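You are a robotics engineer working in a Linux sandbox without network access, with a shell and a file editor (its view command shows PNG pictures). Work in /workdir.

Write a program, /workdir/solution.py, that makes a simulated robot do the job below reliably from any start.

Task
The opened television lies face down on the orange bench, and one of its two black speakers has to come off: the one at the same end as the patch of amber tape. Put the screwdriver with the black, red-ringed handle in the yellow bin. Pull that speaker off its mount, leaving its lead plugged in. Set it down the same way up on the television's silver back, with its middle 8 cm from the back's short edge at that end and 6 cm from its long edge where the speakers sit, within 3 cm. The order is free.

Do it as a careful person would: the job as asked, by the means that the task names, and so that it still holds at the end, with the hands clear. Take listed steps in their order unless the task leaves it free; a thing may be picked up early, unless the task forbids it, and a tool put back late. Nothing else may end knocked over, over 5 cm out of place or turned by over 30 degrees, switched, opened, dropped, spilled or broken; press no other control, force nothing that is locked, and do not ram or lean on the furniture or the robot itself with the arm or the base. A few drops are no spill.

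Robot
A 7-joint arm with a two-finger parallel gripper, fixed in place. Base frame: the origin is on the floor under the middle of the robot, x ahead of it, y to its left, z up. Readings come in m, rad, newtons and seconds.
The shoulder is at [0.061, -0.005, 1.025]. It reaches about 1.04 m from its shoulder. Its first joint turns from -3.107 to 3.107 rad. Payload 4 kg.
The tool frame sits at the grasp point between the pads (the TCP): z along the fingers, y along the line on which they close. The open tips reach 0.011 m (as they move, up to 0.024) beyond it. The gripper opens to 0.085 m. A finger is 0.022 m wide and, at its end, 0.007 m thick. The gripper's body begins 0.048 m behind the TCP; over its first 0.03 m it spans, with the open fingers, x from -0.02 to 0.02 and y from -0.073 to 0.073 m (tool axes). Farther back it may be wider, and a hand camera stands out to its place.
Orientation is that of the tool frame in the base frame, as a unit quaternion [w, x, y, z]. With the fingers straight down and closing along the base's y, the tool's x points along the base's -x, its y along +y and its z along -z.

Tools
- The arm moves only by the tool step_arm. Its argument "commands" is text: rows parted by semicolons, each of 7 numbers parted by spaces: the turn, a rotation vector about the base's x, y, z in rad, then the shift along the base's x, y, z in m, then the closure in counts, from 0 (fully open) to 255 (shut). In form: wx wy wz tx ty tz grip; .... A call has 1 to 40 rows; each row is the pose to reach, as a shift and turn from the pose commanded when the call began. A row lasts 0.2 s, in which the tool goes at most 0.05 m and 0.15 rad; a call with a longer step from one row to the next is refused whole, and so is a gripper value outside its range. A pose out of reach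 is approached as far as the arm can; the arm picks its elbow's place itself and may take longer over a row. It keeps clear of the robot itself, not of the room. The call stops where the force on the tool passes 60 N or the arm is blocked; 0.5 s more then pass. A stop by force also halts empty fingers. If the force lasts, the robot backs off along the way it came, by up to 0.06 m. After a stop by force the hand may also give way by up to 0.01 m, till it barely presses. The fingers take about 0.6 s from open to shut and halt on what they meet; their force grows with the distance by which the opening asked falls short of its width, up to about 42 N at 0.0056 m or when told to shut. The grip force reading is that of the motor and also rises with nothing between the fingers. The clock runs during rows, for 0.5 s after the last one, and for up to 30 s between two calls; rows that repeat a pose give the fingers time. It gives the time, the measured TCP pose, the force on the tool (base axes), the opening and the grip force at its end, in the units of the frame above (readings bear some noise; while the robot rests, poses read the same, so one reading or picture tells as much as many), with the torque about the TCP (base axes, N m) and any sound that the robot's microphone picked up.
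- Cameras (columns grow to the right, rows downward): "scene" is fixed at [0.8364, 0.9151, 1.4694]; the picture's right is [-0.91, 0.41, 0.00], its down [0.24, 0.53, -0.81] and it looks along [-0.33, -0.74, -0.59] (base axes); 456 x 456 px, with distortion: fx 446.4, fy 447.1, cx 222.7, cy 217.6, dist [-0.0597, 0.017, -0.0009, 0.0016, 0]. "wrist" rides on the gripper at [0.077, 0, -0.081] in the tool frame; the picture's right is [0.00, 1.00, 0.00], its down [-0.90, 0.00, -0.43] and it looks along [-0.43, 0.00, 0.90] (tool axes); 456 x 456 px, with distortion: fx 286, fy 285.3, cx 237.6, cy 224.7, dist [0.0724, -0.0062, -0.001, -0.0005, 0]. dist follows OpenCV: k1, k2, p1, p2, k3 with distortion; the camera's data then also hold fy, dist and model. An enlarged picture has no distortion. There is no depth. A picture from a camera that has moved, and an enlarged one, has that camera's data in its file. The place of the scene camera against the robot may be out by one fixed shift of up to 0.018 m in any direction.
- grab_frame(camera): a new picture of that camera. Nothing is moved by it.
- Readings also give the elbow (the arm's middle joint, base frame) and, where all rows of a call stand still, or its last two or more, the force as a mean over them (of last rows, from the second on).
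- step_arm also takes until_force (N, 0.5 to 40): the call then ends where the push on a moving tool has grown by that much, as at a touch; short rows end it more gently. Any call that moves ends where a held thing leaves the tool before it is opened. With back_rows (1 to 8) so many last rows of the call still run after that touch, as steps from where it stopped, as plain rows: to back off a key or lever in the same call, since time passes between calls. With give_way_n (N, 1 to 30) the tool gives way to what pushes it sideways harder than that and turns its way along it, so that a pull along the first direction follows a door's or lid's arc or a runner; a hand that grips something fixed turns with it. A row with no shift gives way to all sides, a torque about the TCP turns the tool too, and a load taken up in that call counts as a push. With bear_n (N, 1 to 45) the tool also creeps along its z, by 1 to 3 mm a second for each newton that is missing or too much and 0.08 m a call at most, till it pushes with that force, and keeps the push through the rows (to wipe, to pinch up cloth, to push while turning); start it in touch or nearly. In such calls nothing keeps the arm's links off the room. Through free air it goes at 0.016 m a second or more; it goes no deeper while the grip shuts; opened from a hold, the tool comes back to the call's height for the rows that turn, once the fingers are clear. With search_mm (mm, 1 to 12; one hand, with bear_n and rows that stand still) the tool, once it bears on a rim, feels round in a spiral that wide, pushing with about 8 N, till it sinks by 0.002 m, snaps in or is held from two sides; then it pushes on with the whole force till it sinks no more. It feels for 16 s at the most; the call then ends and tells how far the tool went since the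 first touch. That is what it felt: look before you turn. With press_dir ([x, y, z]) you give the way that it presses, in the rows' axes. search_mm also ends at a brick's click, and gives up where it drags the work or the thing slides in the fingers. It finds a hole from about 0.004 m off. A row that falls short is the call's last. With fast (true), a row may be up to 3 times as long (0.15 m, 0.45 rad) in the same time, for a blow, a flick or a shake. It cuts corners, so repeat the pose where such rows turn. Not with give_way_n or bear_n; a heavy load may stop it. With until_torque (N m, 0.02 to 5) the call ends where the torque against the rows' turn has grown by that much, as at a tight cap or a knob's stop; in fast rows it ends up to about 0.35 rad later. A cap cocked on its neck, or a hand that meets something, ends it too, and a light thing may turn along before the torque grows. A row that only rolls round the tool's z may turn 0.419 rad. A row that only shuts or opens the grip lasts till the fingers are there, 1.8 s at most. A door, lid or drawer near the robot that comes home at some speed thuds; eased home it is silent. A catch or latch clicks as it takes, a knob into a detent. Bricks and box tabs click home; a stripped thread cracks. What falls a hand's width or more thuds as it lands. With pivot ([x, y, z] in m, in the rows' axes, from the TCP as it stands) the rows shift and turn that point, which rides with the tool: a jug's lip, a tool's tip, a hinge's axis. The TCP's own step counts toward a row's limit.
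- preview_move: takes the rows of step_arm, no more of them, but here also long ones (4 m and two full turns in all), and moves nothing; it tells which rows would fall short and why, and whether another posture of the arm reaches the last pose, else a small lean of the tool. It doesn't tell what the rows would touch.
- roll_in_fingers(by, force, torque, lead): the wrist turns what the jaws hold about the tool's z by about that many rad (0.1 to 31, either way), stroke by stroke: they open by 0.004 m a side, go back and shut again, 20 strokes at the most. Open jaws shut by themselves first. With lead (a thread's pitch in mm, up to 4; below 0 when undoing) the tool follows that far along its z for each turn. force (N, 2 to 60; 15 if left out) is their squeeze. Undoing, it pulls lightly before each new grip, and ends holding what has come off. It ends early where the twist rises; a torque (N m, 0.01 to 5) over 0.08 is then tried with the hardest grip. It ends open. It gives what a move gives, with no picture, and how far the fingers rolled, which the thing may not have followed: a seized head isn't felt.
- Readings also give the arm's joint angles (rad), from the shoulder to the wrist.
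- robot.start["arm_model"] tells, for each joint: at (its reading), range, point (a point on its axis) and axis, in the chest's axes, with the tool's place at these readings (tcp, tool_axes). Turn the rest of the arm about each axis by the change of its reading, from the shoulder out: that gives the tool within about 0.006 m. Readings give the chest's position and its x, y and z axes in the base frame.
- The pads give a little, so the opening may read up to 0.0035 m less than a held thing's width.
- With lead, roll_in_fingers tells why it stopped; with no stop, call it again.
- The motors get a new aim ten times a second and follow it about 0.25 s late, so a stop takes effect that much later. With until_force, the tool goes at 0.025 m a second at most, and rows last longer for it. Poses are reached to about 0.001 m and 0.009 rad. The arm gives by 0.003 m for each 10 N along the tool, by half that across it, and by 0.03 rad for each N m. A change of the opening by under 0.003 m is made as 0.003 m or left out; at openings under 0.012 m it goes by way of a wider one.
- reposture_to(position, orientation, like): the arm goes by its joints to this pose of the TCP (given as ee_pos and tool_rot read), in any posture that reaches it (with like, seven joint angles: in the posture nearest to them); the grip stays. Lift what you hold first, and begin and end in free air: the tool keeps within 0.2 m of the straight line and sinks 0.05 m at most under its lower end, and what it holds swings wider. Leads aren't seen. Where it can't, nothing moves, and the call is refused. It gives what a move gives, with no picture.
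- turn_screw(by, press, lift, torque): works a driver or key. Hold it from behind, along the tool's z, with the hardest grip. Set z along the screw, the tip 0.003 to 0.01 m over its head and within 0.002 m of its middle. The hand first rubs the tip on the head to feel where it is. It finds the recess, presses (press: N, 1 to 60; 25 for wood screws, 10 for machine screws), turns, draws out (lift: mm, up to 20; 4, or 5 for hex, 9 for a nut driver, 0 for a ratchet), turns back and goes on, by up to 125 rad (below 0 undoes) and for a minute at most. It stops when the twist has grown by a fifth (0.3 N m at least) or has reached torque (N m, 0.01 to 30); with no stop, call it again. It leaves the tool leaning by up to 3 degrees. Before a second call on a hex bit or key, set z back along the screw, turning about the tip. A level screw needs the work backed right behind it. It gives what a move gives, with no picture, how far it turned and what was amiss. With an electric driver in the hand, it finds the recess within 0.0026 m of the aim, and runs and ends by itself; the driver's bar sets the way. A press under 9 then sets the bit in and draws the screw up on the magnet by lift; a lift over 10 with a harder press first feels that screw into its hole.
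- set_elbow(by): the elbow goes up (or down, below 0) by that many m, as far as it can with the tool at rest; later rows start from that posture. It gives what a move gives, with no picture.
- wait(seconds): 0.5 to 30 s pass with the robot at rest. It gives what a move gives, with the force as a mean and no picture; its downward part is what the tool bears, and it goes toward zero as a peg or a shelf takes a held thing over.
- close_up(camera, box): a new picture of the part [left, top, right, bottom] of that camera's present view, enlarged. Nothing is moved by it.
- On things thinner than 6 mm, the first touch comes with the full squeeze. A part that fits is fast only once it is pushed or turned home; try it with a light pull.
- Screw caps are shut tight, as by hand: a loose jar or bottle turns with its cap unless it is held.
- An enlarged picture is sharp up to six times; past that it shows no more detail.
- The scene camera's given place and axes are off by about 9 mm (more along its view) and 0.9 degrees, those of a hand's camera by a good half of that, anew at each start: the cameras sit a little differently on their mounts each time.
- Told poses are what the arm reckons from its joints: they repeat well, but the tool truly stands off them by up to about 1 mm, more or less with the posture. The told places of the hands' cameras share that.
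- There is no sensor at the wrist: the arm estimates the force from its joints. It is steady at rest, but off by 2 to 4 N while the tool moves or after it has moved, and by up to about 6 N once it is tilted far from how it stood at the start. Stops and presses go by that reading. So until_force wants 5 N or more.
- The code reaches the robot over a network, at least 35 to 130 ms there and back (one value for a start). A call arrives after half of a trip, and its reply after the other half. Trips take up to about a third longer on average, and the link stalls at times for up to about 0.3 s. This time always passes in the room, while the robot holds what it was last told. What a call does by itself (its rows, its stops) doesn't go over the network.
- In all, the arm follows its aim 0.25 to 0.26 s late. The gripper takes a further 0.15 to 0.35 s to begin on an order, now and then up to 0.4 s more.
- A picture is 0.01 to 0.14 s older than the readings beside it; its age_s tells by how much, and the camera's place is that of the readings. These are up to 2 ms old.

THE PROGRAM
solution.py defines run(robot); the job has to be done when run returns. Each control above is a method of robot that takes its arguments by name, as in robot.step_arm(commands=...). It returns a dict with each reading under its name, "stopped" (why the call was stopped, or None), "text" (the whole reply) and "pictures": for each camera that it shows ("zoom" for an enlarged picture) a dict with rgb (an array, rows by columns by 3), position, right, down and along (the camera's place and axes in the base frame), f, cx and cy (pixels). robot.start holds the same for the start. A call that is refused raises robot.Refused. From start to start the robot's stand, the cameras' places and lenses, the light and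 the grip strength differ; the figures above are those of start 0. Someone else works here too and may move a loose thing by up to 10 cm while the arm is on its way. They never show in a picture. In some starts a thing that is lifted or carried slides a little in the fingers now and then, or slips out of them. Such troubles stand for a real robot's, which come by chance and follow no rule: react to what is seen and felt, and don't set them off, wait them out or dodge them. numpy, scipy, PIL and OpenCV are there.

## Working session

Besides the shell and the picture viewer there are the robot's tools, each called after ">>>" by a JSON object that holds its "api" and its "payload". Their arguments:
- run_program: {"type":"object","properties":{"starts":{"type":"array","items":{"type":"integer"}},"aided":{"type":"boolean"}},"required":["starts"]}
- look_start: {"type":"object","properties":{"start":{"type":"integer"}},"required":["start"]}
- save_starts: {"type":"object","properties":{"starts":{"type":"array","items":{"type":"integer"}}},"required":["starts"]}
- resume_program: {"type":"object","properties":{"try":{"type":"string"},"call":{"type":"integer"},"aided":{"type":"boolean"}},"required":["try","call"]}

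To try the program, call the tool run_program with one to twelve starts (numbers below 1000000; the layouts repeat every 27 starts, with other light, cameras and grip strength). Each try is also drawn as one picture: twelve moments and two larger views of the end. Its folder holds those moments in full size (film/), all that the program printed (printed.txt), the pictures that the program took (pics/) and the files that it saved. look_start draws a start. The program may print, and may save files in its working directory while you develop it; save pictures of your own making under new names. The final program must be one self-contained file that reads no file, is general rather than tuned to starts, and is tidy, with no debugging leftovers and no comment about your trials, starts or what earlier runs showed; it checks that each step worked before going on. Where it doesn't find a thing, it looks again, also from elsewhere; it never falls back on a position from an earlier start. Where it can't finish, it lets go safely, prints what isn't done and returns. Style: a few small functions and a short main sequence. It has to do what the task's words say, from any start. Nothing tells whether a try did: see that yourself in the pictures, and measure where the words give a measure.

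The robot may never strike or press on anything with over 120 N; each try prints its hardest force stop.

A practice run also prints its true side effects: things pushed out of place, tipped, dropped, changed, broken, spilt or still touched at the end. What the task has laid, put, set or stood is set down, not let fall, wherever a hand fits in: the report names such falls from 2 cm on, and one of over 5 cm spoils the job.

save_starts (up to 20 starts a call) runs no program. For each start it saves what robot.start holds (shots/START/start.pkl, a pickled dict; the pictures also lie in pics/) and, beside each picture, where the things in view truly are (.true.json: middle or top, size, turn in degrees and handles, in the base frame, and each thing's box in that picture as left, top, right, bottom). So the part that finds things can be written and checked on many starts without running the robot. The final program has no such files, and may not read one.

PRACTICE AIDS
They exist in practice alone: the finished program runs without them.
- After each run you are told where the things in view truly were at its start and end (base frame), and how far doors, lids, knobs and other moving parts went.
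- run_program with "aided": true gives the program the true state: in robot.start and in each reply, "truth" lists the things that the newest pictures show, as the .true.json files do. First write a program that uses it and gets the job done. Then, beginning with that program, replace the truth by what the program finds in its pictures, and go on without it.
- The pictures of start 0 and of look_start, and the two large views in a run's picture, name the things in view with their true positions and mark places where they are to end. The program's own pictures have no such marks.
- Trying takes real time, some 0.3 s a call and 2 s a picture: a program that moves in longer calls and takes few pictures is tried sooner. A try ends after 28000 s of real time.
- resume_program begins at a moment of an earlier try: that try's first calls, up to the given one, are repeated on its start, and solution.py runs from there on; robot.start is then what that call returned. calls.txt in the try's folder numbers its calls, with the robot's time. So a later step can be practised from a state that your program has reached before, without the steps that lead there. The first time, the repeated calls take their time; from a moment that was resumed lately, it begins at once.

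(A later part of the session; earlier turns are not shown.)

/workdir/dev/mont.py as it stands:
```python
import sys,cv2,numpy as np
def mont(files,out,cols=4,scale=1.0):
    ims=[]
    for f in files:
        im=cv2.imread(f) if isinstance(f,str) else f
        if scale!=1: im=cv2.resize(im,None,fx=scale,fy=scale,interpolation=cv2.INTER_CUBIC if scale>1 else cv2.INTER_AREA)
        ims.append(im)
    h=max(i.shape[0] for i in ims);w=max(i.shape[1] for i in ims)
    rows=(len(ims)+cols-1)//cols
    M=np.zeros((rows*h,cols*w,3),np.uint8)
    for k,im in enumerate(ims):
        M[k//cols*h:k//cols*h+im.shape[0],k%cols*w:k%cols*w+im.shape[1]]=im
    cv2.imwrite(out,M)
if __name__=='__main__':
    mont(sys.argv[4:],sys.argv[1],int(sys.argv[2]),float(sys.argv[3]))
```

```bash
cd /workdir; cat > dev/lib0.py <<'E'
import numpy as np, cv2, json, pickle
from scipy.spatial.transform import Rotation as Rot
def rot_of(r):
    w,x,y,z=r['tool_rot']; return Rot.from_quat([x,y,z,w])
def down(yaw=0.,pitch=0.):
    return Rot.from_euler('z',yaw)*Rot.from_euler('y',np.pi+pitch)
class Arm:
    def __init__(s,robot):
        s.r=robot; s.last=robot.start; s.p=np.array(robot.start['ee_pos']); s.R=rot_of(robot.start); s.g=0
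    def go(s,p=None,R=None,g=None,step=0.04,hold=1,**kw):
        p=s.p if p is None else np.array(p,float); R=s.R if R is None else R; g=s.g if g is None else g
        d=p-s.p; w=(R*s.R.inv()).as_rotvec()
        n=max(1,int(np.ceil(max(np.linalg.norm(d)/step,np.linalg.norm(w)/0.13))))
        rows=[np.r_[w*k/n,d*k/n] for k in list(range(1,n+1))+[n]*hold]
        s.last=s.r.step_arm(commands=';'.join(' '.join(f'{v:.5f}' for v in r)+f' {int(g)}' for r in rows),**kw)
        s.g=g
        if s.last['stopped']: s.p=np.array(s.last['ee_pos']); s.R=rot_of(s.last)
        else: s.p,s.R=p,R
        return s.last
def thing(r,name):
    return next(t for t in r['truth'] if t['name']==name) if isinstance(r['truth'],list) else None
E
cat dev/lib0.py > solution.py; cat >> solution.py <<'E'
def run(robot):
    print(robot.start['truth'])
    a=Arm(robot)
    sp=np.array([0.501,0.207,0.813])
    def show(tag):
        print(tag,a.last['text'],list(a.last['pictures']))
    a.go([0.55,0.2,1.08],down(0,0.44)); show('A')
    r=robot.grab_frame(camera='wrist'); print(r['text'], r.get('truth'))
    a.go([0.50,0.2,0.92],down(0,0.0)); show('B')
    r=robot.grab_frame(camera='wrist')
    r=robot.close_up(camera='wrist',box=[130,120,340,330]); print(r['text'],{k:v for k,v in r['pictures']['zoom'].items() if k!='rgb'},r['pictures']['zoom']['rgb'].shape)
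    a.go([0.50,0.2,0.92],down(np.pi/2,0.0)); show('C')
    r=robot.grab_frame(camera='wrist')
    r=robot.close_up(camera='wrist',box=[130,120,340,330])
    a.go([0.50,0.2,0.92],down(0,0.0))
    a.go([0.50,0.2,0.92],down(-np.pi/2,0.0)); show('D')
    r=robot.grab_frame(camera='wrist')
    r=robot.close_up(camera='wrist',box=[130,120,340,330])
    a.go([0.50,0.2,0.92],down(0,0.0))
    a.go([0.55,0.25,0.93],down(0,0.44)); show('E')
    r=robot.grab_frame(camera='wrist')
    r=robot.close_up(camera='wrist',box=[60,60,290,290])
    r=robot.close_up(camera='wrist',box=[220,60,450,290])
    print(r['truth'])
E
```

```text
(no output)
```

>>> {"api": "run_program", "payload": {"starts": [0], "aided": true}}

```text
start 0: the program ran to its end; ended at 19 s after 17 calls; force stops 0; side effects: none; picture: runs/003_start0/film.png
truly, at the start (base frame, m): black cross-head screwdriver middle [0.587, 0.136, 0.807], turned -150.0 degrees; salvage bin middle [0.62, -0.23, 0.817], turned 0.0 degrees; opened television middle [0.64, 0.353, 0.801], turned -85.0 degrees; right speaker middle [0.501, 0.207, 0.813], turned -85.0 degrees; tin lid middle [0.682, -0.097, 0.784], turned -90.0 degrees
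truly, at the end (base frame, m): black cross-head screwdriver middle [0.587, 0.136, 0.807], turned -150.0 degrees; salvage bin middle [0.62, -0.23, 0.817], turned 0.0 degrees; opened television middle [0.64, 0.353, 0.801], turned -85.0 degrees; right speaker middle [0.501, 0.207, 0.813], turned -85.0 degrees; board screw middle [0.545, 0.253, 0.804], turned -85.0 degrees; main board middle [0.611, 0.303, 0.812], turned 170.0 degrees; right speaker lead middle [0.527, 0.332, 0.803]; board screw middle [0.666, 0.252, 0.805], turned -85.0 degrees; board screw middle [0.537, 0.337, 0.804], turned -85.0 degrees; tape on the bracket middle [0.5, 0.342, 0.801], its own corners [[0.488, 0.381, 0.801], [0.495, 0.301, 0.801], [0.513, 0.303, 0.801], [0.506, 0.383, 0.801]], 100% lying open; key and sensor board middle [0.469, 0.336, 0.795], turned -85.0 degrees; speaker lead plug middle [0.547, 0.385, 0.808], turned 170.0 degrees; television bezel middle [0.633, 0.352, 0.789], turned -85.0 degrees; key lead plug middle [0.584, 0.388, 0.808], turned 169.0 degrees; board screw middle [0.656, 0.355, 0.805], turned -85.0 degrees; key lead middle [0.538, 0.396, 0.802]
 'size': [0.129, 0.019, 0.019], 'yaw': -150.0, 'tilt': 2, 'foot_top_z': [0.795, 0.818]}, {'name': 'salvage bin', 'centre': [0.62, -0.23, 0.817], 'size': [0.124, 0.176, 0.075], 'yaw': 0.0, 'tilt': 0, 'foot_top_z': [0.78, 0.855]}, {'name': 'opened television', 'centre': [0.64, 0.353, 0.801], 'size': [0.545, 0.336, 0.034], 'yaw': -85.0, 'tilt': 0, 'foot_top_z': [0.783, 0.819]}, {'name': 'right speaker', 'centre': [0.501, 0.207, 0.813], 'size': [0.094, 0.022, 0.025], 'yaw': -85.0, 'tilt': 0, 'foot_top_z': [0.801, 0.826]}, {'name': 'board screw', 'centre': [0.545, 0.253, 0.804], 'size': [0.006, 0.006, 0.008], 'yaw': -85.0, 'tilt':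 0, 'foot_top_z': [0.8, 0.808]}, {'name': 'main board', 'centre': [0.611, 0.303, 0.812], 'size': [0.025, 0.16, 0.174], 'yaw': 170.0, 'tilt': 90, 'foot_top_z': [0.8, 0.825]}, {'name': 'right speaker lead', 'centre': [0.527, 0.332, 0.803], 'corners': [[0.524, 0.187, 0.804], [0.545, 0.433, 0.805], [0.511, 0.437, 0.802], [0.509, 0.184, 0.809]], 'top_z': 0.809}, {'name': 'board screw', 'centre': [0.666, 0.252, 0.805], 'size': [0.006, 0.006, 0.008], 'yaw': -85.0, 'tilt': 0, 'foot_top_z': [0.8, 0.809]}, {'name': 'board screw', 'centre': [0.537, 0.337, 0.804], 'size': [0.006, 0.006, 0.008], 'yaw': -85.0, 'tilt': 0, 'foot_top_z': [0.8, 0.808]}, {'name': 'tape on the bracket', 'centre': [0.5, 0.342, 0.801], 'corners': [[0.513, 0.303, 0.801], [0.506, 0.383, 0.801], [0.488, 0.381, 0.801], [0.495, 0.301, 0.801]], 'top_z': 0.804, 'own_corners': [[0.488, 0.381, 0.801], [0.495, 0.301, 0.801], [0.513, 0.303, 0.801], [0.506, 0.383, 0.801]], 'lies_open': 1.0}, {'name': 'key and sensor board', 'centre': [0.469, 0.336, 0.795], 'size': [0.036, 0.01, 0.01], 'yaw': -85.0, 'tilt': 0, 'foot_top_z': [0.789, 0.8]}, {'name': 'speaker lead plug', 'centre': [0.547, 0.385, 0.808], 'size': [0.005, 0.013, 0.011], 'yaw': 170.0, 'tilt': 90, 'foot_top_z': [0.806, 0.811]}, {'name': 'television bezel', 'centre': [0.633, 0.352, 0.789], 'size': [0.55, 0.356, 0.016], 'yaw': -85.0, 'tilt': 0, 'foot_top_z': [0.78, 0.798]}, {'name': 'key lead plug', 'centre': [0.584, 0.388, 0.808], 'size': [0.005, 0.02, 0.011], 'yaw': 169.0, 'tilt': 90, 'foot_top_z': [0.806, 0.811]}, {'name': 'board screw', 'centre': [0.656, 0.355, 0.805], 'size': [0.006, 0.006, 0.008], 'yaw': -85.0, 'tilt': 0, 'foot_top_z': [0.8, 0.809]}, {'name': 'key lead', 'centre': [0.538, 0.396, 0.802], 'corners': [[0.584, 0.393, 0.808], [0.575, 0.443, 0.801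], [0.473, 0.336, 0.801], [0.473, 0.336, 0.801]], 'top_z': 0.808}]
```

```bash
cd /workdir; ls -R runs/003_start0; cat runs/003_start0/calls.txt | cut -c1-200; cut -c1-600 runs/003_start0/printed.txt | head -90
```

```text
runs/003_start0:
calls.txt
film
film.png
pics
printed.txt
solution.py

runs/003_start0/film:
00_0s.png
01_0s.png
02_8s.png
03_8s.png
04_8s.png
05_14s.png
06_14s.png
07_19s.png
08_19s.png
09_19s.png
10_19s.png
11_19s.png

runs/003_start0/pics:
000_scene.json
000_scene.png
000_wrist.json
000_wrist.png
002_wrist.json
002_wrist.png
004_wrist.json
004_wrist.png
005_zoom.json
005_zoom.png
008_wrist.json
008_wrist.png
009_zoom.json
009_zoom.png
013_wrist.json
013_wrist.png
014_zoom.json
014_zoom.png
018_wrist.json
018_wrist.png
019_zoom.json
019_zoom.png
020_zoom.json
020_zoom.png
1 2.1 s step_arm
2 2.2 s grab_frame
3 4.1 s step_arm
4 4.1 s grab_frame
5 4.2 s close_up
6 7.6 s step_arm
7 7.7 s grab_frame
8 7.8 s close_up
9 11.2 s step_arm
10 13.7 s step_arm
11 13.8 s grab_frame
12 13.8 s close_up
13 17.2 s step_arm
14 18.8 s step_arm
15 18.9 s grab_frame
16 18.9 s close_up
17 19.0 s close_up
[{'name': 'black cross-head screwdriver', 'centre': [0.587, 0.136, 0.807], 'size': [0.129, 0.019, 0.019], 'yaw': -150.0, 'tilt': 2, 'foot_top_z': [0.795, 0.818]}, {'name': 'salvage bin', 'centre': [0.62, -0.23, 0.817], 'size': [0.124, 0.176, 0.075], 'yaw': 0.0, 'tilt': 0, 'foot_top_z': [0.78, 0.855]}, {'name': 'opened television', 'centre': [0.64, 0.353, 0.801], 'size': [0.545, 0.336, 0.034], 'yaw': -85.0, 'tilt': 0, 'foot_top_z': [0.783, 0.819]}, {'name': 'right speaker', 'centre': [0.501, 0.207, 0.813], 'size': [0.094, 0.022, 0.025], 'yaw': -85.0, 'tilt': 0, 'foot_top_z': [0.801, 0.826]}, {'
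A time: 2.1
ee_pos: [0.5238, 0.1276, 1.0813]
tool_rot: [-0.161, -0.002, 0.987, 0.0]
force: [0.2, -0.1, -0.6]
ft_torque: [-0.16, -0.04, -0.13]
finger_gap: 0.0851
finger_force: 0.0
joint angles: [0.546, 0.745, 0.862, 0.852, -0.524, 2.044, -3.061]
elbow: [0.3112, 0.144, 1.3308]
out of reach, approached as far as the arm can: row 7 (row 7: joint 6, 7 at its end (1 is at the shoulder); short by 0.039 m and 0.052 rad)
joints allow a turn about the tool's z of: [0.0, -6.283]
chest position: [0.0, 0.0001, 1.0248]
chest axes: [[1.0, 0.0001, 0.0], [-0.0001, 1.0, 0.0], [0.0, 0.0, 1.0]] []
taken [{'name': 'black cross-head screwdriver', 'centre': [0.587, 0.136, 0.807], 'size': [0.129, 0.019, 0.019], 'yaw': -150.0, 'tilt': 2, 'foot_top_z': [0.795, 0.818]}, {'name': 'salvage bin', 'centre': [0.62, -0.23, 0.817], 'size': [0.124, 0.176, 0.075], 'yaw': 0.0, 'tilt': 0, 'foot_top_z': [0.78, 0.855]}, {'name': 'opened television', 'centre': [0.64, 0.353, 0.801], 'size': [0.545, 0.336, 0.034], 'yaw': -85.0, 'tilt': 0, 'foot_top_z': [0.783, 0.819]}, {'name': 'right speaker', 'centre': [0.501, 0.207, 0.813], 'size': [0.094, 0.022, 0.025], 'yaw': -85.0, 'tilt': 0, 'foot_top_z': [0.801, 0.826
B time: 4.1
ee_pos: [0.4734, 0.1274, 0.9216]
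tool_rot: [0.057, -0.001, 0.998, -0.001]
force: [-1.0, 1.1, 0.5]
ft_torque: [-0.19, 0.05, -0.12]
finger_gap: 0.0851
finger_force: 0.2
joint angles: [1.201, 0.742, 1.445, 1.888, -0.841, 1.154, -2.62]
elbow: [0.1739, 0.2658, 1.331]
joints allow a turn about the tool's z of: [0.698, -6.283]
chest position: [0.0, 0.0002, 1.0248]
chest axes: [[1.0, 0.0, 0.0], [0.0, 1.0, -0.0001], [0.0, 0.0001, 1.0]] []
2.19 times; it has an f, cx and cy of its own {'position': array([0.3881, 0.1259, 0.9939]), 'right': array([-0.001,  1.   , -0.001]), 'down': array([0.8478, 0.0014, 0.5303]), 'along': array([ 5.303e-01, -3.000e-04, -8.478e-01]), 'f': 625.2, 'cx': 233.3, 'cy': 227.0, 'age_s': 0.049} (456, 456, 3)
C time: 7.6
ee_pos: [0.4745, 0.1275, 0.9218]
tool_rot: [0.04, -0.705, 0.707, 0.039]
force: [-1.5, 0.0, 0.0]
ft_torque: [-0.05, -0.12, -0.2]
finger_gap: 0.0851
finger_force: 0.2
joint angles: [0.867, 0.541, 0.965, 1.799, -0.623, 1.105, -1.234]
elbow: [0.209, 0.164, 1.383]
joints allow a turn about the tool's z of: [2.269, -5.934]
chest position: [0.0, 0.0001, 1.0248]
chest axes: [[1.0, 0.0, 0.0], [0.0, 1.0, 0.0], [0.0, 0.0, 1.0]] []
D time: 13.7
ee_pos: [0.4734, 0.1258, 0.9209]
tool_rot: [0.053, 0.391, 0.919, -0.021]
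force: [-0.8, 0.5, -0.3]
ft_torque: [-0.23, -0.01, -0.13]
finger_gap: 0.0851
finger_force: 0.1
joint angles: [1.051, 1.48, 2.218, 1.829, -1.292, 2.049, -3.054]
elbow: [0.2821, 0.356, 1.058]
out of reach, approached as far as the arm can: row 8 (row 8: joint 6, 7 at its end (1 is at the shoulder); short by 0.001 m and 0.157 rad)
joints allow a turn about the tool's z of: [0.0, -6.283]
chest position: [0.0, 0.0001, 1.0248]
chest axes: [[1.0, 0.0, 0.0], [0.0, 1.0, 0.0], [0.0, 0.0, 1.0]] []
E time: 18.8
ee_pos: [0.5234, 0.1754, 0.9312]
tool_rot: [-0.15, -0.357, 0.916, 0.103]
force: [0.0, -1.0, 0.2]
ft_torque: [0.02, 0.13, -0.07]
finger_gap: 0.0851
finger_force: 0.1
joint angles: [0.771, 1.065, 1.34, 1.166, -0.977, 1.941, -2.053]
elbow: [0.333, 0.251, 1.223]
joints allow a turn about the tool's z of: [1.047, -6.283]
chest position: [0.0, 0.0001, 1.0248]
chest axes: [[1.0, 0.0, 0.0], [0.0, 1.0, 0.0], [0.0, 0.0, 1.0]] []
[{'name': 'black cross-head screwdriver', 'centre': [0.587, 0.136, 0.807], 'size': [0.129, 0.019, 0.019], 'yaw': -150.0, 'tilt': 2, 'foot_top_z': [0.795, 0.818]}, {'name': 'salvage bin', 'centre': [0.62, -0.23, 0.817], 'size': [0.124, 0.176, 0.075], 'yaw': 0.0, 'tilt': 0, 'foot_top_z': [0.78, 0.855]}, {'name': 'opened television', 'centre': [0.64, 0.353, 0.801], 'size': [0.545, 0.336, 0.034], 'yaw': -85.0, 'tilt': 0, 'foot_top_z': [0.783, 0.819]}, {'name': 'right speaker', 'centre': [0.501, 0.207, 0.813], 'size': [0.094, 0.022, 0.025], 'yaw': -85.0, 'tilt': 0, 'foot_top_z': [0.801, 0.826]}, {'
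```

View /workdir/runs/003_start0/film.png

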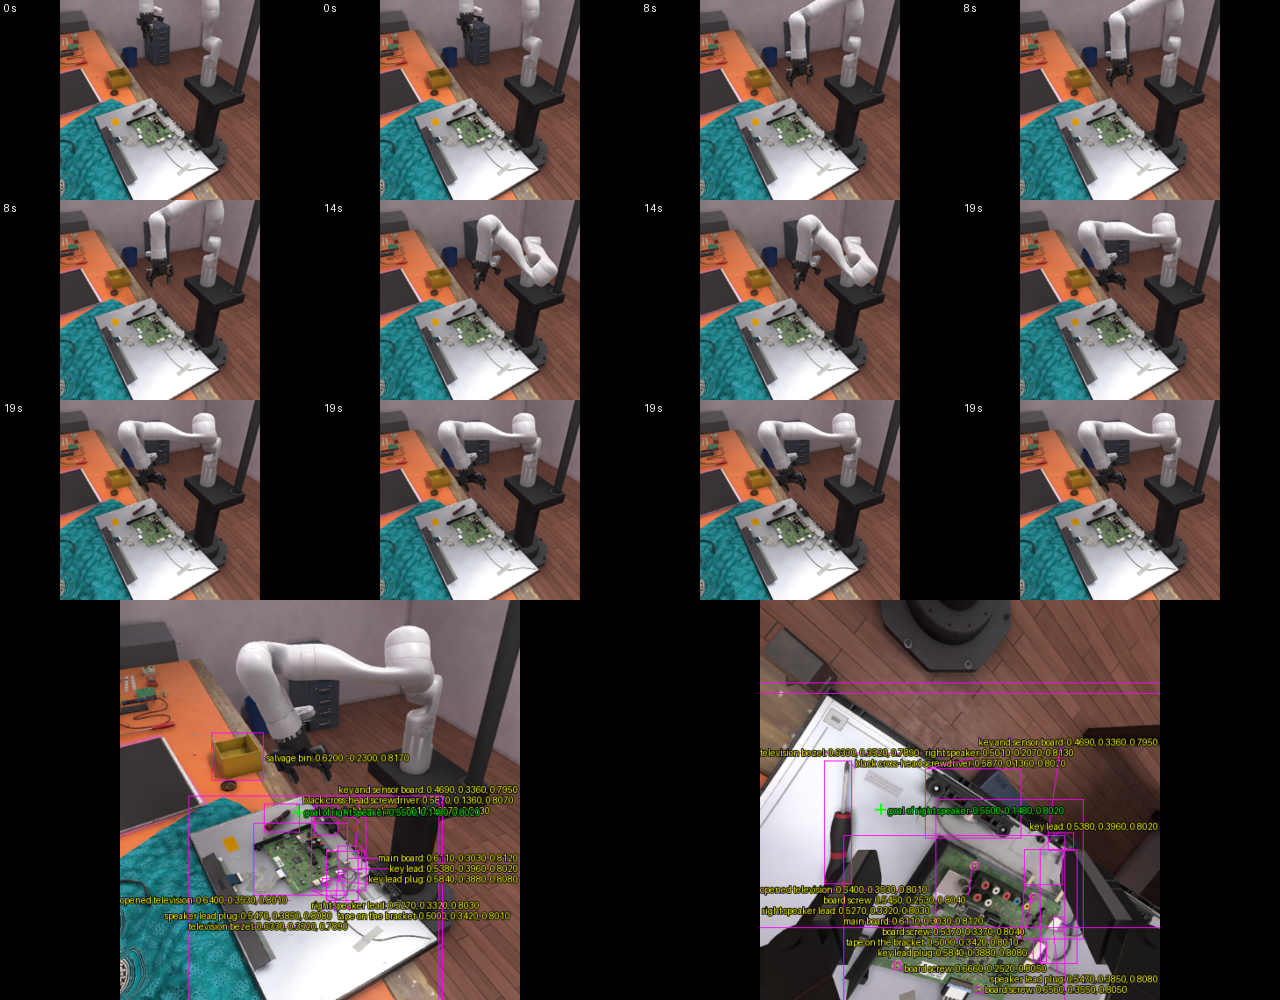

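```bash
cd /workdir; P=runs/003_start0/pics; python3 dev/mont.py dev/m0.png 3 1.3 $P/002_wrist.png $P/004_wrist.png $P/008_wrist.png $P/018_wrist.png $P/019_zoom.png $P/020_zoom.png; for i in 2 4 8 13; do python3 -c "
import json,glob
print(json.load(open(glob.glob('$P/%03d_wrist.json'%$i)[0])))"; done; for i in 0 1 2 3 4 5 6 7 8 9 10 21 33; do python3 -c "
import pickle
s=pickle.load(open('shots/$i/start.pkl','rb'));p=s['pictures']['wrist'];print(s['joint angles'],p['f'],p['cx'],p['cy'],p['position']-s['ee_pos'],p['along'],p['dist'][:2])"; done
```

```text
{'position': [0.477, 0.1263, 1.183], 'right': [-0.002, 1.0, 0.0015], 'down': [0.9925, 0.0018, 0.1217], 'along': [0.1217, 0.0017, -0.9926], 'f': 286.0, 'cx': 237.6, 'cy': 224.7, 'fy': 285.3, 'dist': [0.0724, -0.0062, -0.001, -0.0005, 0], 'model': 'radial', 'age_s': 0.045}
{'position': [0.388, 0.126, 0.9938], 'right': [-0.001, 1.0, -0.0008], 'down': [0.8478, 0.0013, 0.5303], 'along': [0.5303, -0.0001, -0.8478], 'f': 286.0, 'cx': 237.6, 'cy': 224.7, 'fy': 285.3, 'dist': [0.0724, -0.0062, -0.001, -0.0005, 0], 'model': 'radial', 'age_s': 0.046}
{'position': [0.4744, 0.0407, 0.9942], 'right': [-1.0, 0.0018, 0.0015], 'down': [0.0023, 0.8488, 0.5288], 'along': [-0.0003, 0.5288, -0.8488], 'f': 286.0, 'cx': 237.6, 'cy': 224.7, 'fy': 285.3, 'dist': [0.0724, -0.0062, -0.001, -0.0005, 0], 'model': 'radial', 'age_s': 0.051}
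{'position': [0.4137, 0.1863, 0.9933], 'right': [0.7203, 0.6936, 0.0034], 'down': [0.5873, -0.6125, 0.529], 'along': [0.3691, -0.379, -0.8486], 'f': 286.0, 'cx': 237.6, 'cy': 224.7, 'fy': 285.3, 'dist': [0.0724, -0.0062, -0.001, -0.0005, 0], 'model': 'radial', 'age_s': 0.045}
[0.223, 0.225, 0.586, 1.489, -0.124, 1.464, -2.777] 286.0 237.6 224.7 [-0.0765 -0.0008  0.0813] [ 4.299e-01  4.000e-04 -9.029e-01] [ 0.0724 -0.0062]
[0.431, 0.168, 0.815, 1.321, -0.122, 1.703, -2.78] 286.0 237.6 224.7 [-0.0759 -0.0002  0.0814] [ 0.4309 -0.     -0.9024] [ 0.0724 -0.0062]
[0.365, 0.028, -0.187, 1.529, 0.005, 1.585, 2.588] 286.0 237.6 224.7 [-0.0764  0.0007  0.0814] [ 4.285e-01 -8.000e-04 -9.036e-01] [ 0.0724 -0.0062]
[-0.112, 0.293, -0.752, 1.353, 0.199, 1.573, 2.522] 286.0 237.6 224.7 [-0.0782  0.0003  0.0813] [ 0.4319  0.0011 -0.902 ] [ 0.0724 -0.0062]
[0.892, 0.052, -0.003, 1.593, 0.0, 1.494, 2.246] 286.0 237.6 224.7 [-0.0767 -0.001   0.0816] [ 0.432   0.0011 -0.9019] [ 0.0724 -0.0062]
[0.03, 0.253, 0.661, 1.532, -0.155, 1.408, -2.501] 286.0 237.6 224.7 [-0.0773 -0.0006  0.0815] [ 4.322e-01 -9.000e-04 -9.017e-01] [ 0.0724 -0.0062]
[0.244, 0.023, -0.22, 1.562, 0.005, 1.557, 2.676] 286.0 237.6 224.7 [-0.0758 -0.0001  0.0812] [ 0.4303 -0.0012 -0.9027] [ 0.0724 -0.0062]
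[0.778, 0.239, 0.045, 1.382, -0.012, 1.518, 2.407] 286.0 237.6 224.7 [-0.078   0.      0.0815] [ 0.4315  0.0028 -0.9021] [ 0.0724 -0.0062]
[-0.105, 0.204, 0.44, 1.433, -0.086, 1.522, -2.601] 286.0 237.6 224.7 [-0.0767 -0.0007  0.0814] [ 4.302e-01  2.000e-04 -9.028e-01] [ 0.0724 -0.0062]
[-0.309, 0.332, -0.927, 1.382, 0.265, 1.555, 2.546] 286.0 237.6 224.7 [-0.0761  0.0002  0.0807] [ 4.309e-01 -5.000e-04 -9.024e-01] [ 0.0724 -0.0062]
[1.033, 0.192, 0.026, 1.401, -0.005, 1.548, 2.136] 286.0 237.6 224.7 [-0.0768  0.0006  0.0815] [ 0.4312  0.0015 -0.9023] [ 0.0724 -0.0062]
[1.059, 0.072, -0.017, 1.456, 0.002, 1.614, 2.065] 286.0 237.6 224.7 [-0.0762  0.0006  0.0813] [ 0.4293  0.001  -0.9032] [ 0.0724 -0.0062]
[1.025, 0.07, -0.019, 1.562, 0.002, 1.51, 2.098] 286.0 237.6 224.7 [-0.0764  0.0002  0.0814] [ 0.4307 -0.0013 -0.9025] [ 0.0724 -0.0062]
```

View /workdir/dev/m0.png

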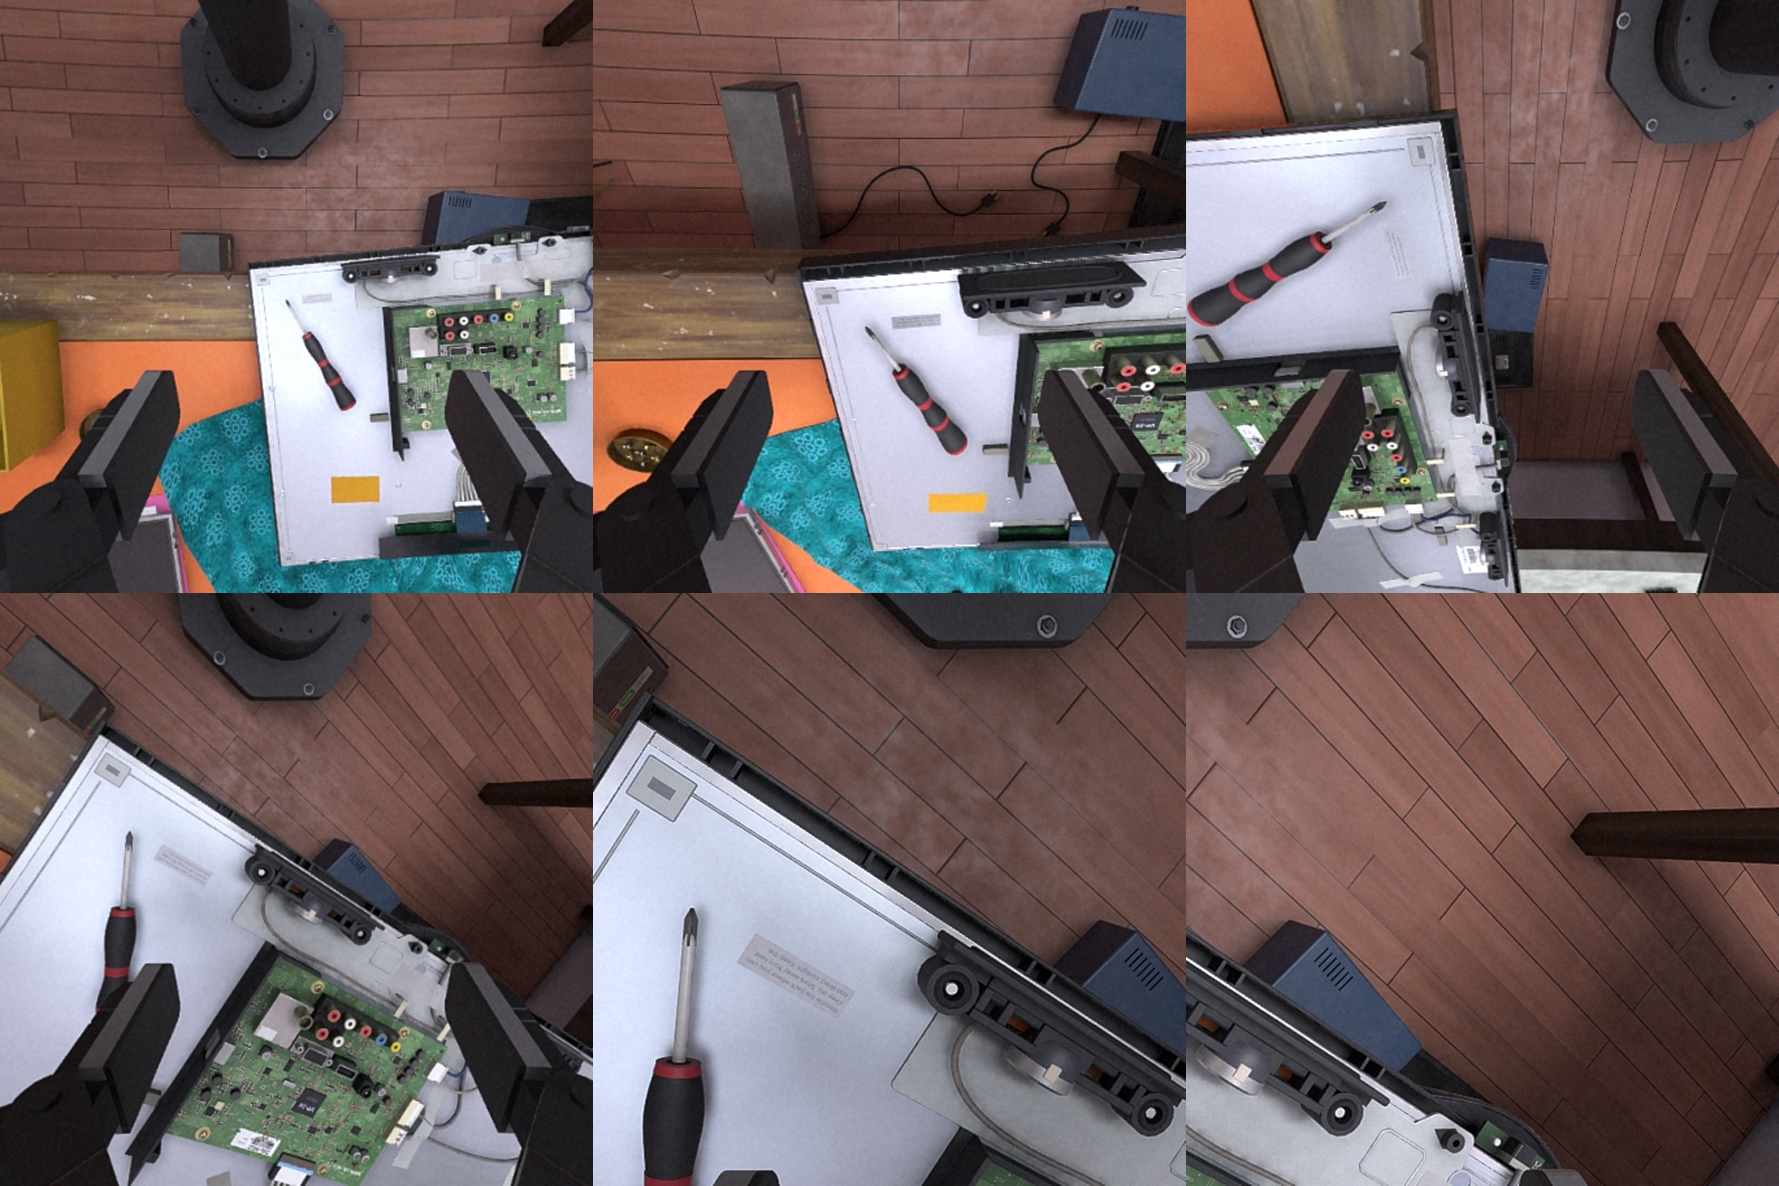

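```bash
cd /workdir; cat > dev/lib0.py <<'E'
import numpy as np, cv2, json, pickle
from scipy.spatial.transform import Rotation as Rot
def rot_of(r):
    w,x,y,z=r['tool_rot']; return Rot.from_quat([x,y,z,w])
def down(yaw=0.,pitch=0.):
    return Rot.from_euler('z',np.radians(yaw))*Rot.from_euler('y',np.pi+np.radians(pitch))
def brief(r):
    extra=[l for l in r['text'].split('\n') if not l.startswith(('time','ee_pos','tool_rot','force:','ft_torque','finger_','joint angles','elbow','chest','joints allow'))]
    return f"t={r['time']} p={r['ee_pos']} F={r['force']} T={r['ft_torque']} gap={r['finger_gap']} ff={r['finger_force']} q={np.round(r['joint angles'],2).tolist()} stop={r['stopped']} {extra}"
class Arm:
    def __init__(s,robot):
        s.r=robot; s.last=robot.start; s.p=np.array(robot.start['ee_pos']); s.R=rot_of(robot.start); s.g=0
    def sync(s):
        s.p=np.array(s.last['ee_pos']); s.R=rot_of(s.last)
    def post(s,p,yaw,pitch=0):
        az=np.arctan2(p[1],p[0]); R=down(yaw,pitch); x,y,z,w=R.as_quat()
        s.last=s.r.reposture_to(position=list(map(float,p)),orientation=[w,x,y,z],like=[az,0.3,0,1.4,0,1.4,np.radians(yaw-180)-az])
        s.sync(); print('post',brief(s.last))
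    def go(s,p=None,R=None,g=None,step=0.04,hold=1,**kw):
        p=s.p if p is None else np.array(p,float); R=s.R if R is None else R; g=s.g if g is None else g
        d=p-s.p; w=(R*s.R.inv()).as_rotvec()
        n=max(1,int(np.ceil(max(np.linalg.norm(d)/step,np.linalg.norm(w)/0.13))))
        rows=[np.r_[w*k/n,d*k/n] for k in list(range(1,n+1))+[n]*hold]
        s.last=s.r.step_arm(commands=';'.join(' '.join(f'{v:.5f}' for v in r)+f' {int(g)}' for r in rows),**kw)
        s.g=g
        if s.last['stopped'] or 'out of reach' in s.last['text']: s.sync()
        else: s.p,s.R=p,R
        print('go',np.round(p,4),brief(s.last))
        return s.last
    def zoom(s,P,half):
        c=s.r.grab_frame(camera='wrist')['pictures']['wrist']
        d=np.array(P)-c['position']; u=c['cx']+c['f']*(d@c['right'])/(d@c['along']); v=c['cy']+c['f']*(d@c['down'])/(d@c['along'])
        u=np.clip(u,half,456-half); v=np.clip(v,half,456-half)
        return s.r.close_up(camera='wrist',box=[int(u-half),int(v-half),int(u+half),int(v+half)])
def thing(r,name):
    return next((t for t in r['truth'] if t['name']==name),None)
E
cat dev/lib0.py > solution.py; cat >> solution.py <<'E'
def run(robot):
    a=Arm(robot)
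    sp=np.array([0.501,0.207,0.813])
    a.post([0.5,0.1,1.15],180)
    robot.grab_frame(camera='wrist')
    a.go([0.5,0.1,1.15],down(180,20)); robot.grab_frame(camera='wrist')
    def view(yaw,pitch,dist,half):
        R=down(yaw,pitch); cam=np.array([0.077,0,-0.081]); al=np.array([-0.3,0,0.954])
        p=sp-R.apply(cam+al*dist)
        a.go([p[0],p[1],max(p[2],a.p[2])],R); a.go(p); a.zoom(sp,half)
    view(185,17,0.2,85)
    view(185,-30,0.22,80)
    view(275,-30,0.22,60)
    view(185,0,0.25,80)
    view(95,-35,0.22,60)
    view(60,-35,0.22,80)
E
```

```text
(no output)
```

>>> {"api": "run_program", "payload": {"starts": [0]}}

```text
start 0: the program ran to its end; ended at 33 s after 28 calls; force stops 0; side effects: none; picture: runs/004_start0/film.png
truly, at the start (base frame, m): black cross-head screwdriver middle [0.587, 0.136, 0.807], turned -150.0 degrees; salvage bin middle [0.62, -0.23, 0.817], turned 0.0 degrees; opened television middle [0.64, 0.353, 0.801], turned -85.0 degrees; right speaker middle [0.501, 0.207, 0.813], turned -85.0 degrees; tin lid middle [0.682, -0.097, 0.784], turned -90.0 degrees
truly, at the end (base frame, m): black cross-head screwdriver middle [0.587, 0.136, 0.807], turned -150.0 degrees; salvage bin middle [0.62, -0.23, 0.817], turned 0.0 degrees; opened television middle [0.64, 0.353, 0.801], turned -85.0 degrees; right speaker middle [0.501, 0.207, 0.813], turned -85.0 degrees; board screw middle [0.545, 0.253, 0.804], turned -85.0 degrees; main board middle [0.611, 0.303, 0.812], turned 170.0 degrees; right speaker lead middle [0.527, 0.332, 0.803]; key and sensor board middle [0.469, 0.336, 0.795], turned -85.0 degrees; tape on the bracket middle [0.5, 0.342, 0.801], its own corners [[0.488, 0.381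, 0.801], [0.495, 0.301, 0.801], [0.513, 0.303, 0.801], [0.506, 0.383, 0.801]], 100% lying open; board screw middle [0.537, 0.337, 0.804], turned -85.0 degrees; speaker lead plug middle [0.547, 0.385, 0.808], turned 170.0 degrees; key lead middle [0.538, 0.396, 0.802]; key lead plug middle [0.584, 0.388, 0.808], turned 169.0 degrees; television bezel middle [0.633, 0.352, 0.789], turned -85.0 degrees; left speaker lead middle [0.514, 0.412, 0.806]; backlight lead plug middle [0.605, 0.39, 0.808], turned 170.0 degrees
.12, 0.01, 1.68, -0.23] stop=None []
go [0.5  0.1  1.15] t=9.6 p=[0.4996, 0.1001, 1.1508] F=[-1.3, 0.8, 0.8] T=[-0.3, -0.07, -0.16] gap=0.0851 ff=0.2 q=[0.24, 0.09, -0.05, 1.49, 0.11, 1.24, -0.31] stop=None []
go [0.4528 0.2028 1.15  ] t=11.0 p=[0.4522, 0.2033, 1.1499] F=[-0.5, 0.1, 0.1] T=[-0.14, -0.14, -0.03] gap=0.0851 ff=0.2 q=[0.42, 0.12, -0.18, 1.44, 0.17, 1.33, -0.53] stop=None []
go [0.4528 0.2028 0.913 ] t=13.0 p=[0.4529, 0.2028, 0.9135] F=[-1.0, 0.0, 1.3] T=[-0.18, -0.2, -0.09] gap=0.0851 ff=0.0 q=[0.47, 0.33, -0.13, 2.0, 0.33, 0.59, -0.75] stop=None []
go [0.5557 0.2118 0.9301] t=15.5 p=[0.556, 0.2118, 0.9308] F=[-2.7, 0.4, 0.7] T=[-0.22, -0.32, 0.09] gap=0.0851 ff=0.1 q=[0.29, 1.11, -0.19, 0.51, 0.01, 2.03, -0.33] stop=None []
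go [0.5557 0.2118 0.9301] t=16.5 p=[0.556, 0.2118, 0.9309] F=[-2.7, 0.4, 0.6] T=[-0.23, -0.32, 0.08] gap=0.0851 ff=0.0 q=[0.29, 1.11, -0.19, 0.51, 0.01, 2.03, -0.33] stop=None ['mean force: [-2.61, 0.33, 0.66]']
go [0.4962 0.2617 0.9301] t=20.0 p=[0.4965, 0.2618, 0.9304] F=[-1.2, 0.1, 2.0] T=[-0.03, -0.3, 0.04] gap=0.0851 ff=0.0 q=[0.63, 0.83, -0.31, 1.15, 0.59, 1.6, 0.66] stop=None []
go [0.4962 0.2617 0.9301] t=21.0 p=[0.4966, 0.2617, 0.9303] F=[-1.4, 0.2, 2.0] T=[-0.05, -0.33, 0.06] gap=0.0851 ff=0.1 q=[0.63, 0.83, -0.31, 1.15, 0.58, 1.6, 0.66] stop=None ['mean force: [-1.29, 0.16, 2.03]']
go [0.499  0.2068 0.9705] t=24.6 p=[0.4988, 0.2062, 0.9712] F=[-1.1, -0.5, 0.3] T=[0.05, 0.04, -0.16] gap=0.0851 ff=0.1 q=[0.37, 0.48, -0.1, 1.47, 0.05, 1.19, -0.39] stop=None []
go [0.499  0.2068 0.9705] t=25.5 p=[0.4988, 0.2065, 0.9709] F=[-1.2, -0.6, 0.5] T=[0.07, 0.03, -0.15] gap=0.0851 ff=0.1 q=[0.37, 0.48, -0.1, 1.47, 0.05, 1.2, -0.39] stop=None ['mean force: [-1.04, -0.43, 0.39]']
go [0.5067 0.1423 0.9705] t=29.1 p=[0.5064, 0.1418, 0.9707] F=[1.1, -0.7, -2.6] T=[0.04, 0.19, -0.04] gap=0.0851 ff=0.1 q=[-0.02, 0.5, 0.09, 1.65, -0.69, 1.23, -1.06] stop=None []
go [0.5067 0.1423 0.9249] t=30.2 p=[0.5064, 0.1421, 0.9253] F=[-0.6, -1.1, -2.0] T=[0.15, 0.1, -0.13] gap=0.0851 ff=0.1 q=[-0.03, 0.56, 0.07, 1.71, -0.72, 1.13, -0.98] stop=None []
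go [0.4685 0.1508 0.9249] t=32.2 p=[0.4683, 0.1503, 0.9253] F=[-0.1, -0.5, -1.0] T=[-0.01, -0.02, -0.05] gap=0.0851 ff=0.0 q=[0.04, 0.31, 0.08, 2.18, -1.09, 0.65, -1.17] stop=None []
go [0.4685 0.1508 0.9249] t=33.2 p=[0.4684, 0.1503, 0.925] F=[-0.1, -0.5, -1.0] T=[-0.01, -0.02, -0.05] gap=0.0851 ff=0.1 q=[0.04, 0.31, 0.08, 2.17, -1.09, 0.65, -1.17] stop=None ['mean force: [-0.16, -0.42, -1.1]']
```

```bash
cd /workdir; P=runs/004_start0/pics; head -2 runs/004_start0/printed.txt; ls $P/*.png; python3 dev/mont.py dev/m0.png 3 1.4 $P/*_zoom.png; python3 dev/mont.py dev/m1.png 3 1 $(ls $P/*_wrist.png | sed -n '2,4p')
```

```text
post t=8.1 p=[0.5, 0.1001, 1.1496] F=[-0.7, -1.0, 0.9] T=[-0.07, -0.13, -0.07] gap=0.0851 ff=0.0 q=[0.2, 0.34, -0.04, 1.12, 0.01, 1.68, -0.23] stop=None []
go [0.5  0.1  1.15] t=9.6 p=[0.4996, 0.1001, 1.1508] F=[-1.3, 0.8, 0.8] T=[-0.3, -0.07, -0.16] gap=0.0851 ff=0.2 q=[0.24, 0.09, -0.05, 1.49, 0.11, 1.24, -0.31] stop=None []
runs/004_start0/pics/000_scene.png
runs/004_start0/pics/000_wrist.png
runs/004_start0/pics/003_wrist.png
runs/004_start0/pics/005_wrist.png
runs/004_start0/pics/008_wrist.png
runs/004_start0/pics/009_zoom.png
runs/004_start0/pics/013_wrist.png
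runs/004_start0/pics/014_zoom.png
runs/004_start0/pics/018_wrist.png
runs/004_start0/pics/019_zoom.png
runs/004_start0/pics/023_wrist.png
runs/004_start0/pics/024_zoom.png
runs/004_start0/pics/027_wrist.png
runs/004_start0/pics/028_zoom.png
runs/004_start0/pics/032_wrist.png
runs/004_start0/pics/033_zoom.png
```

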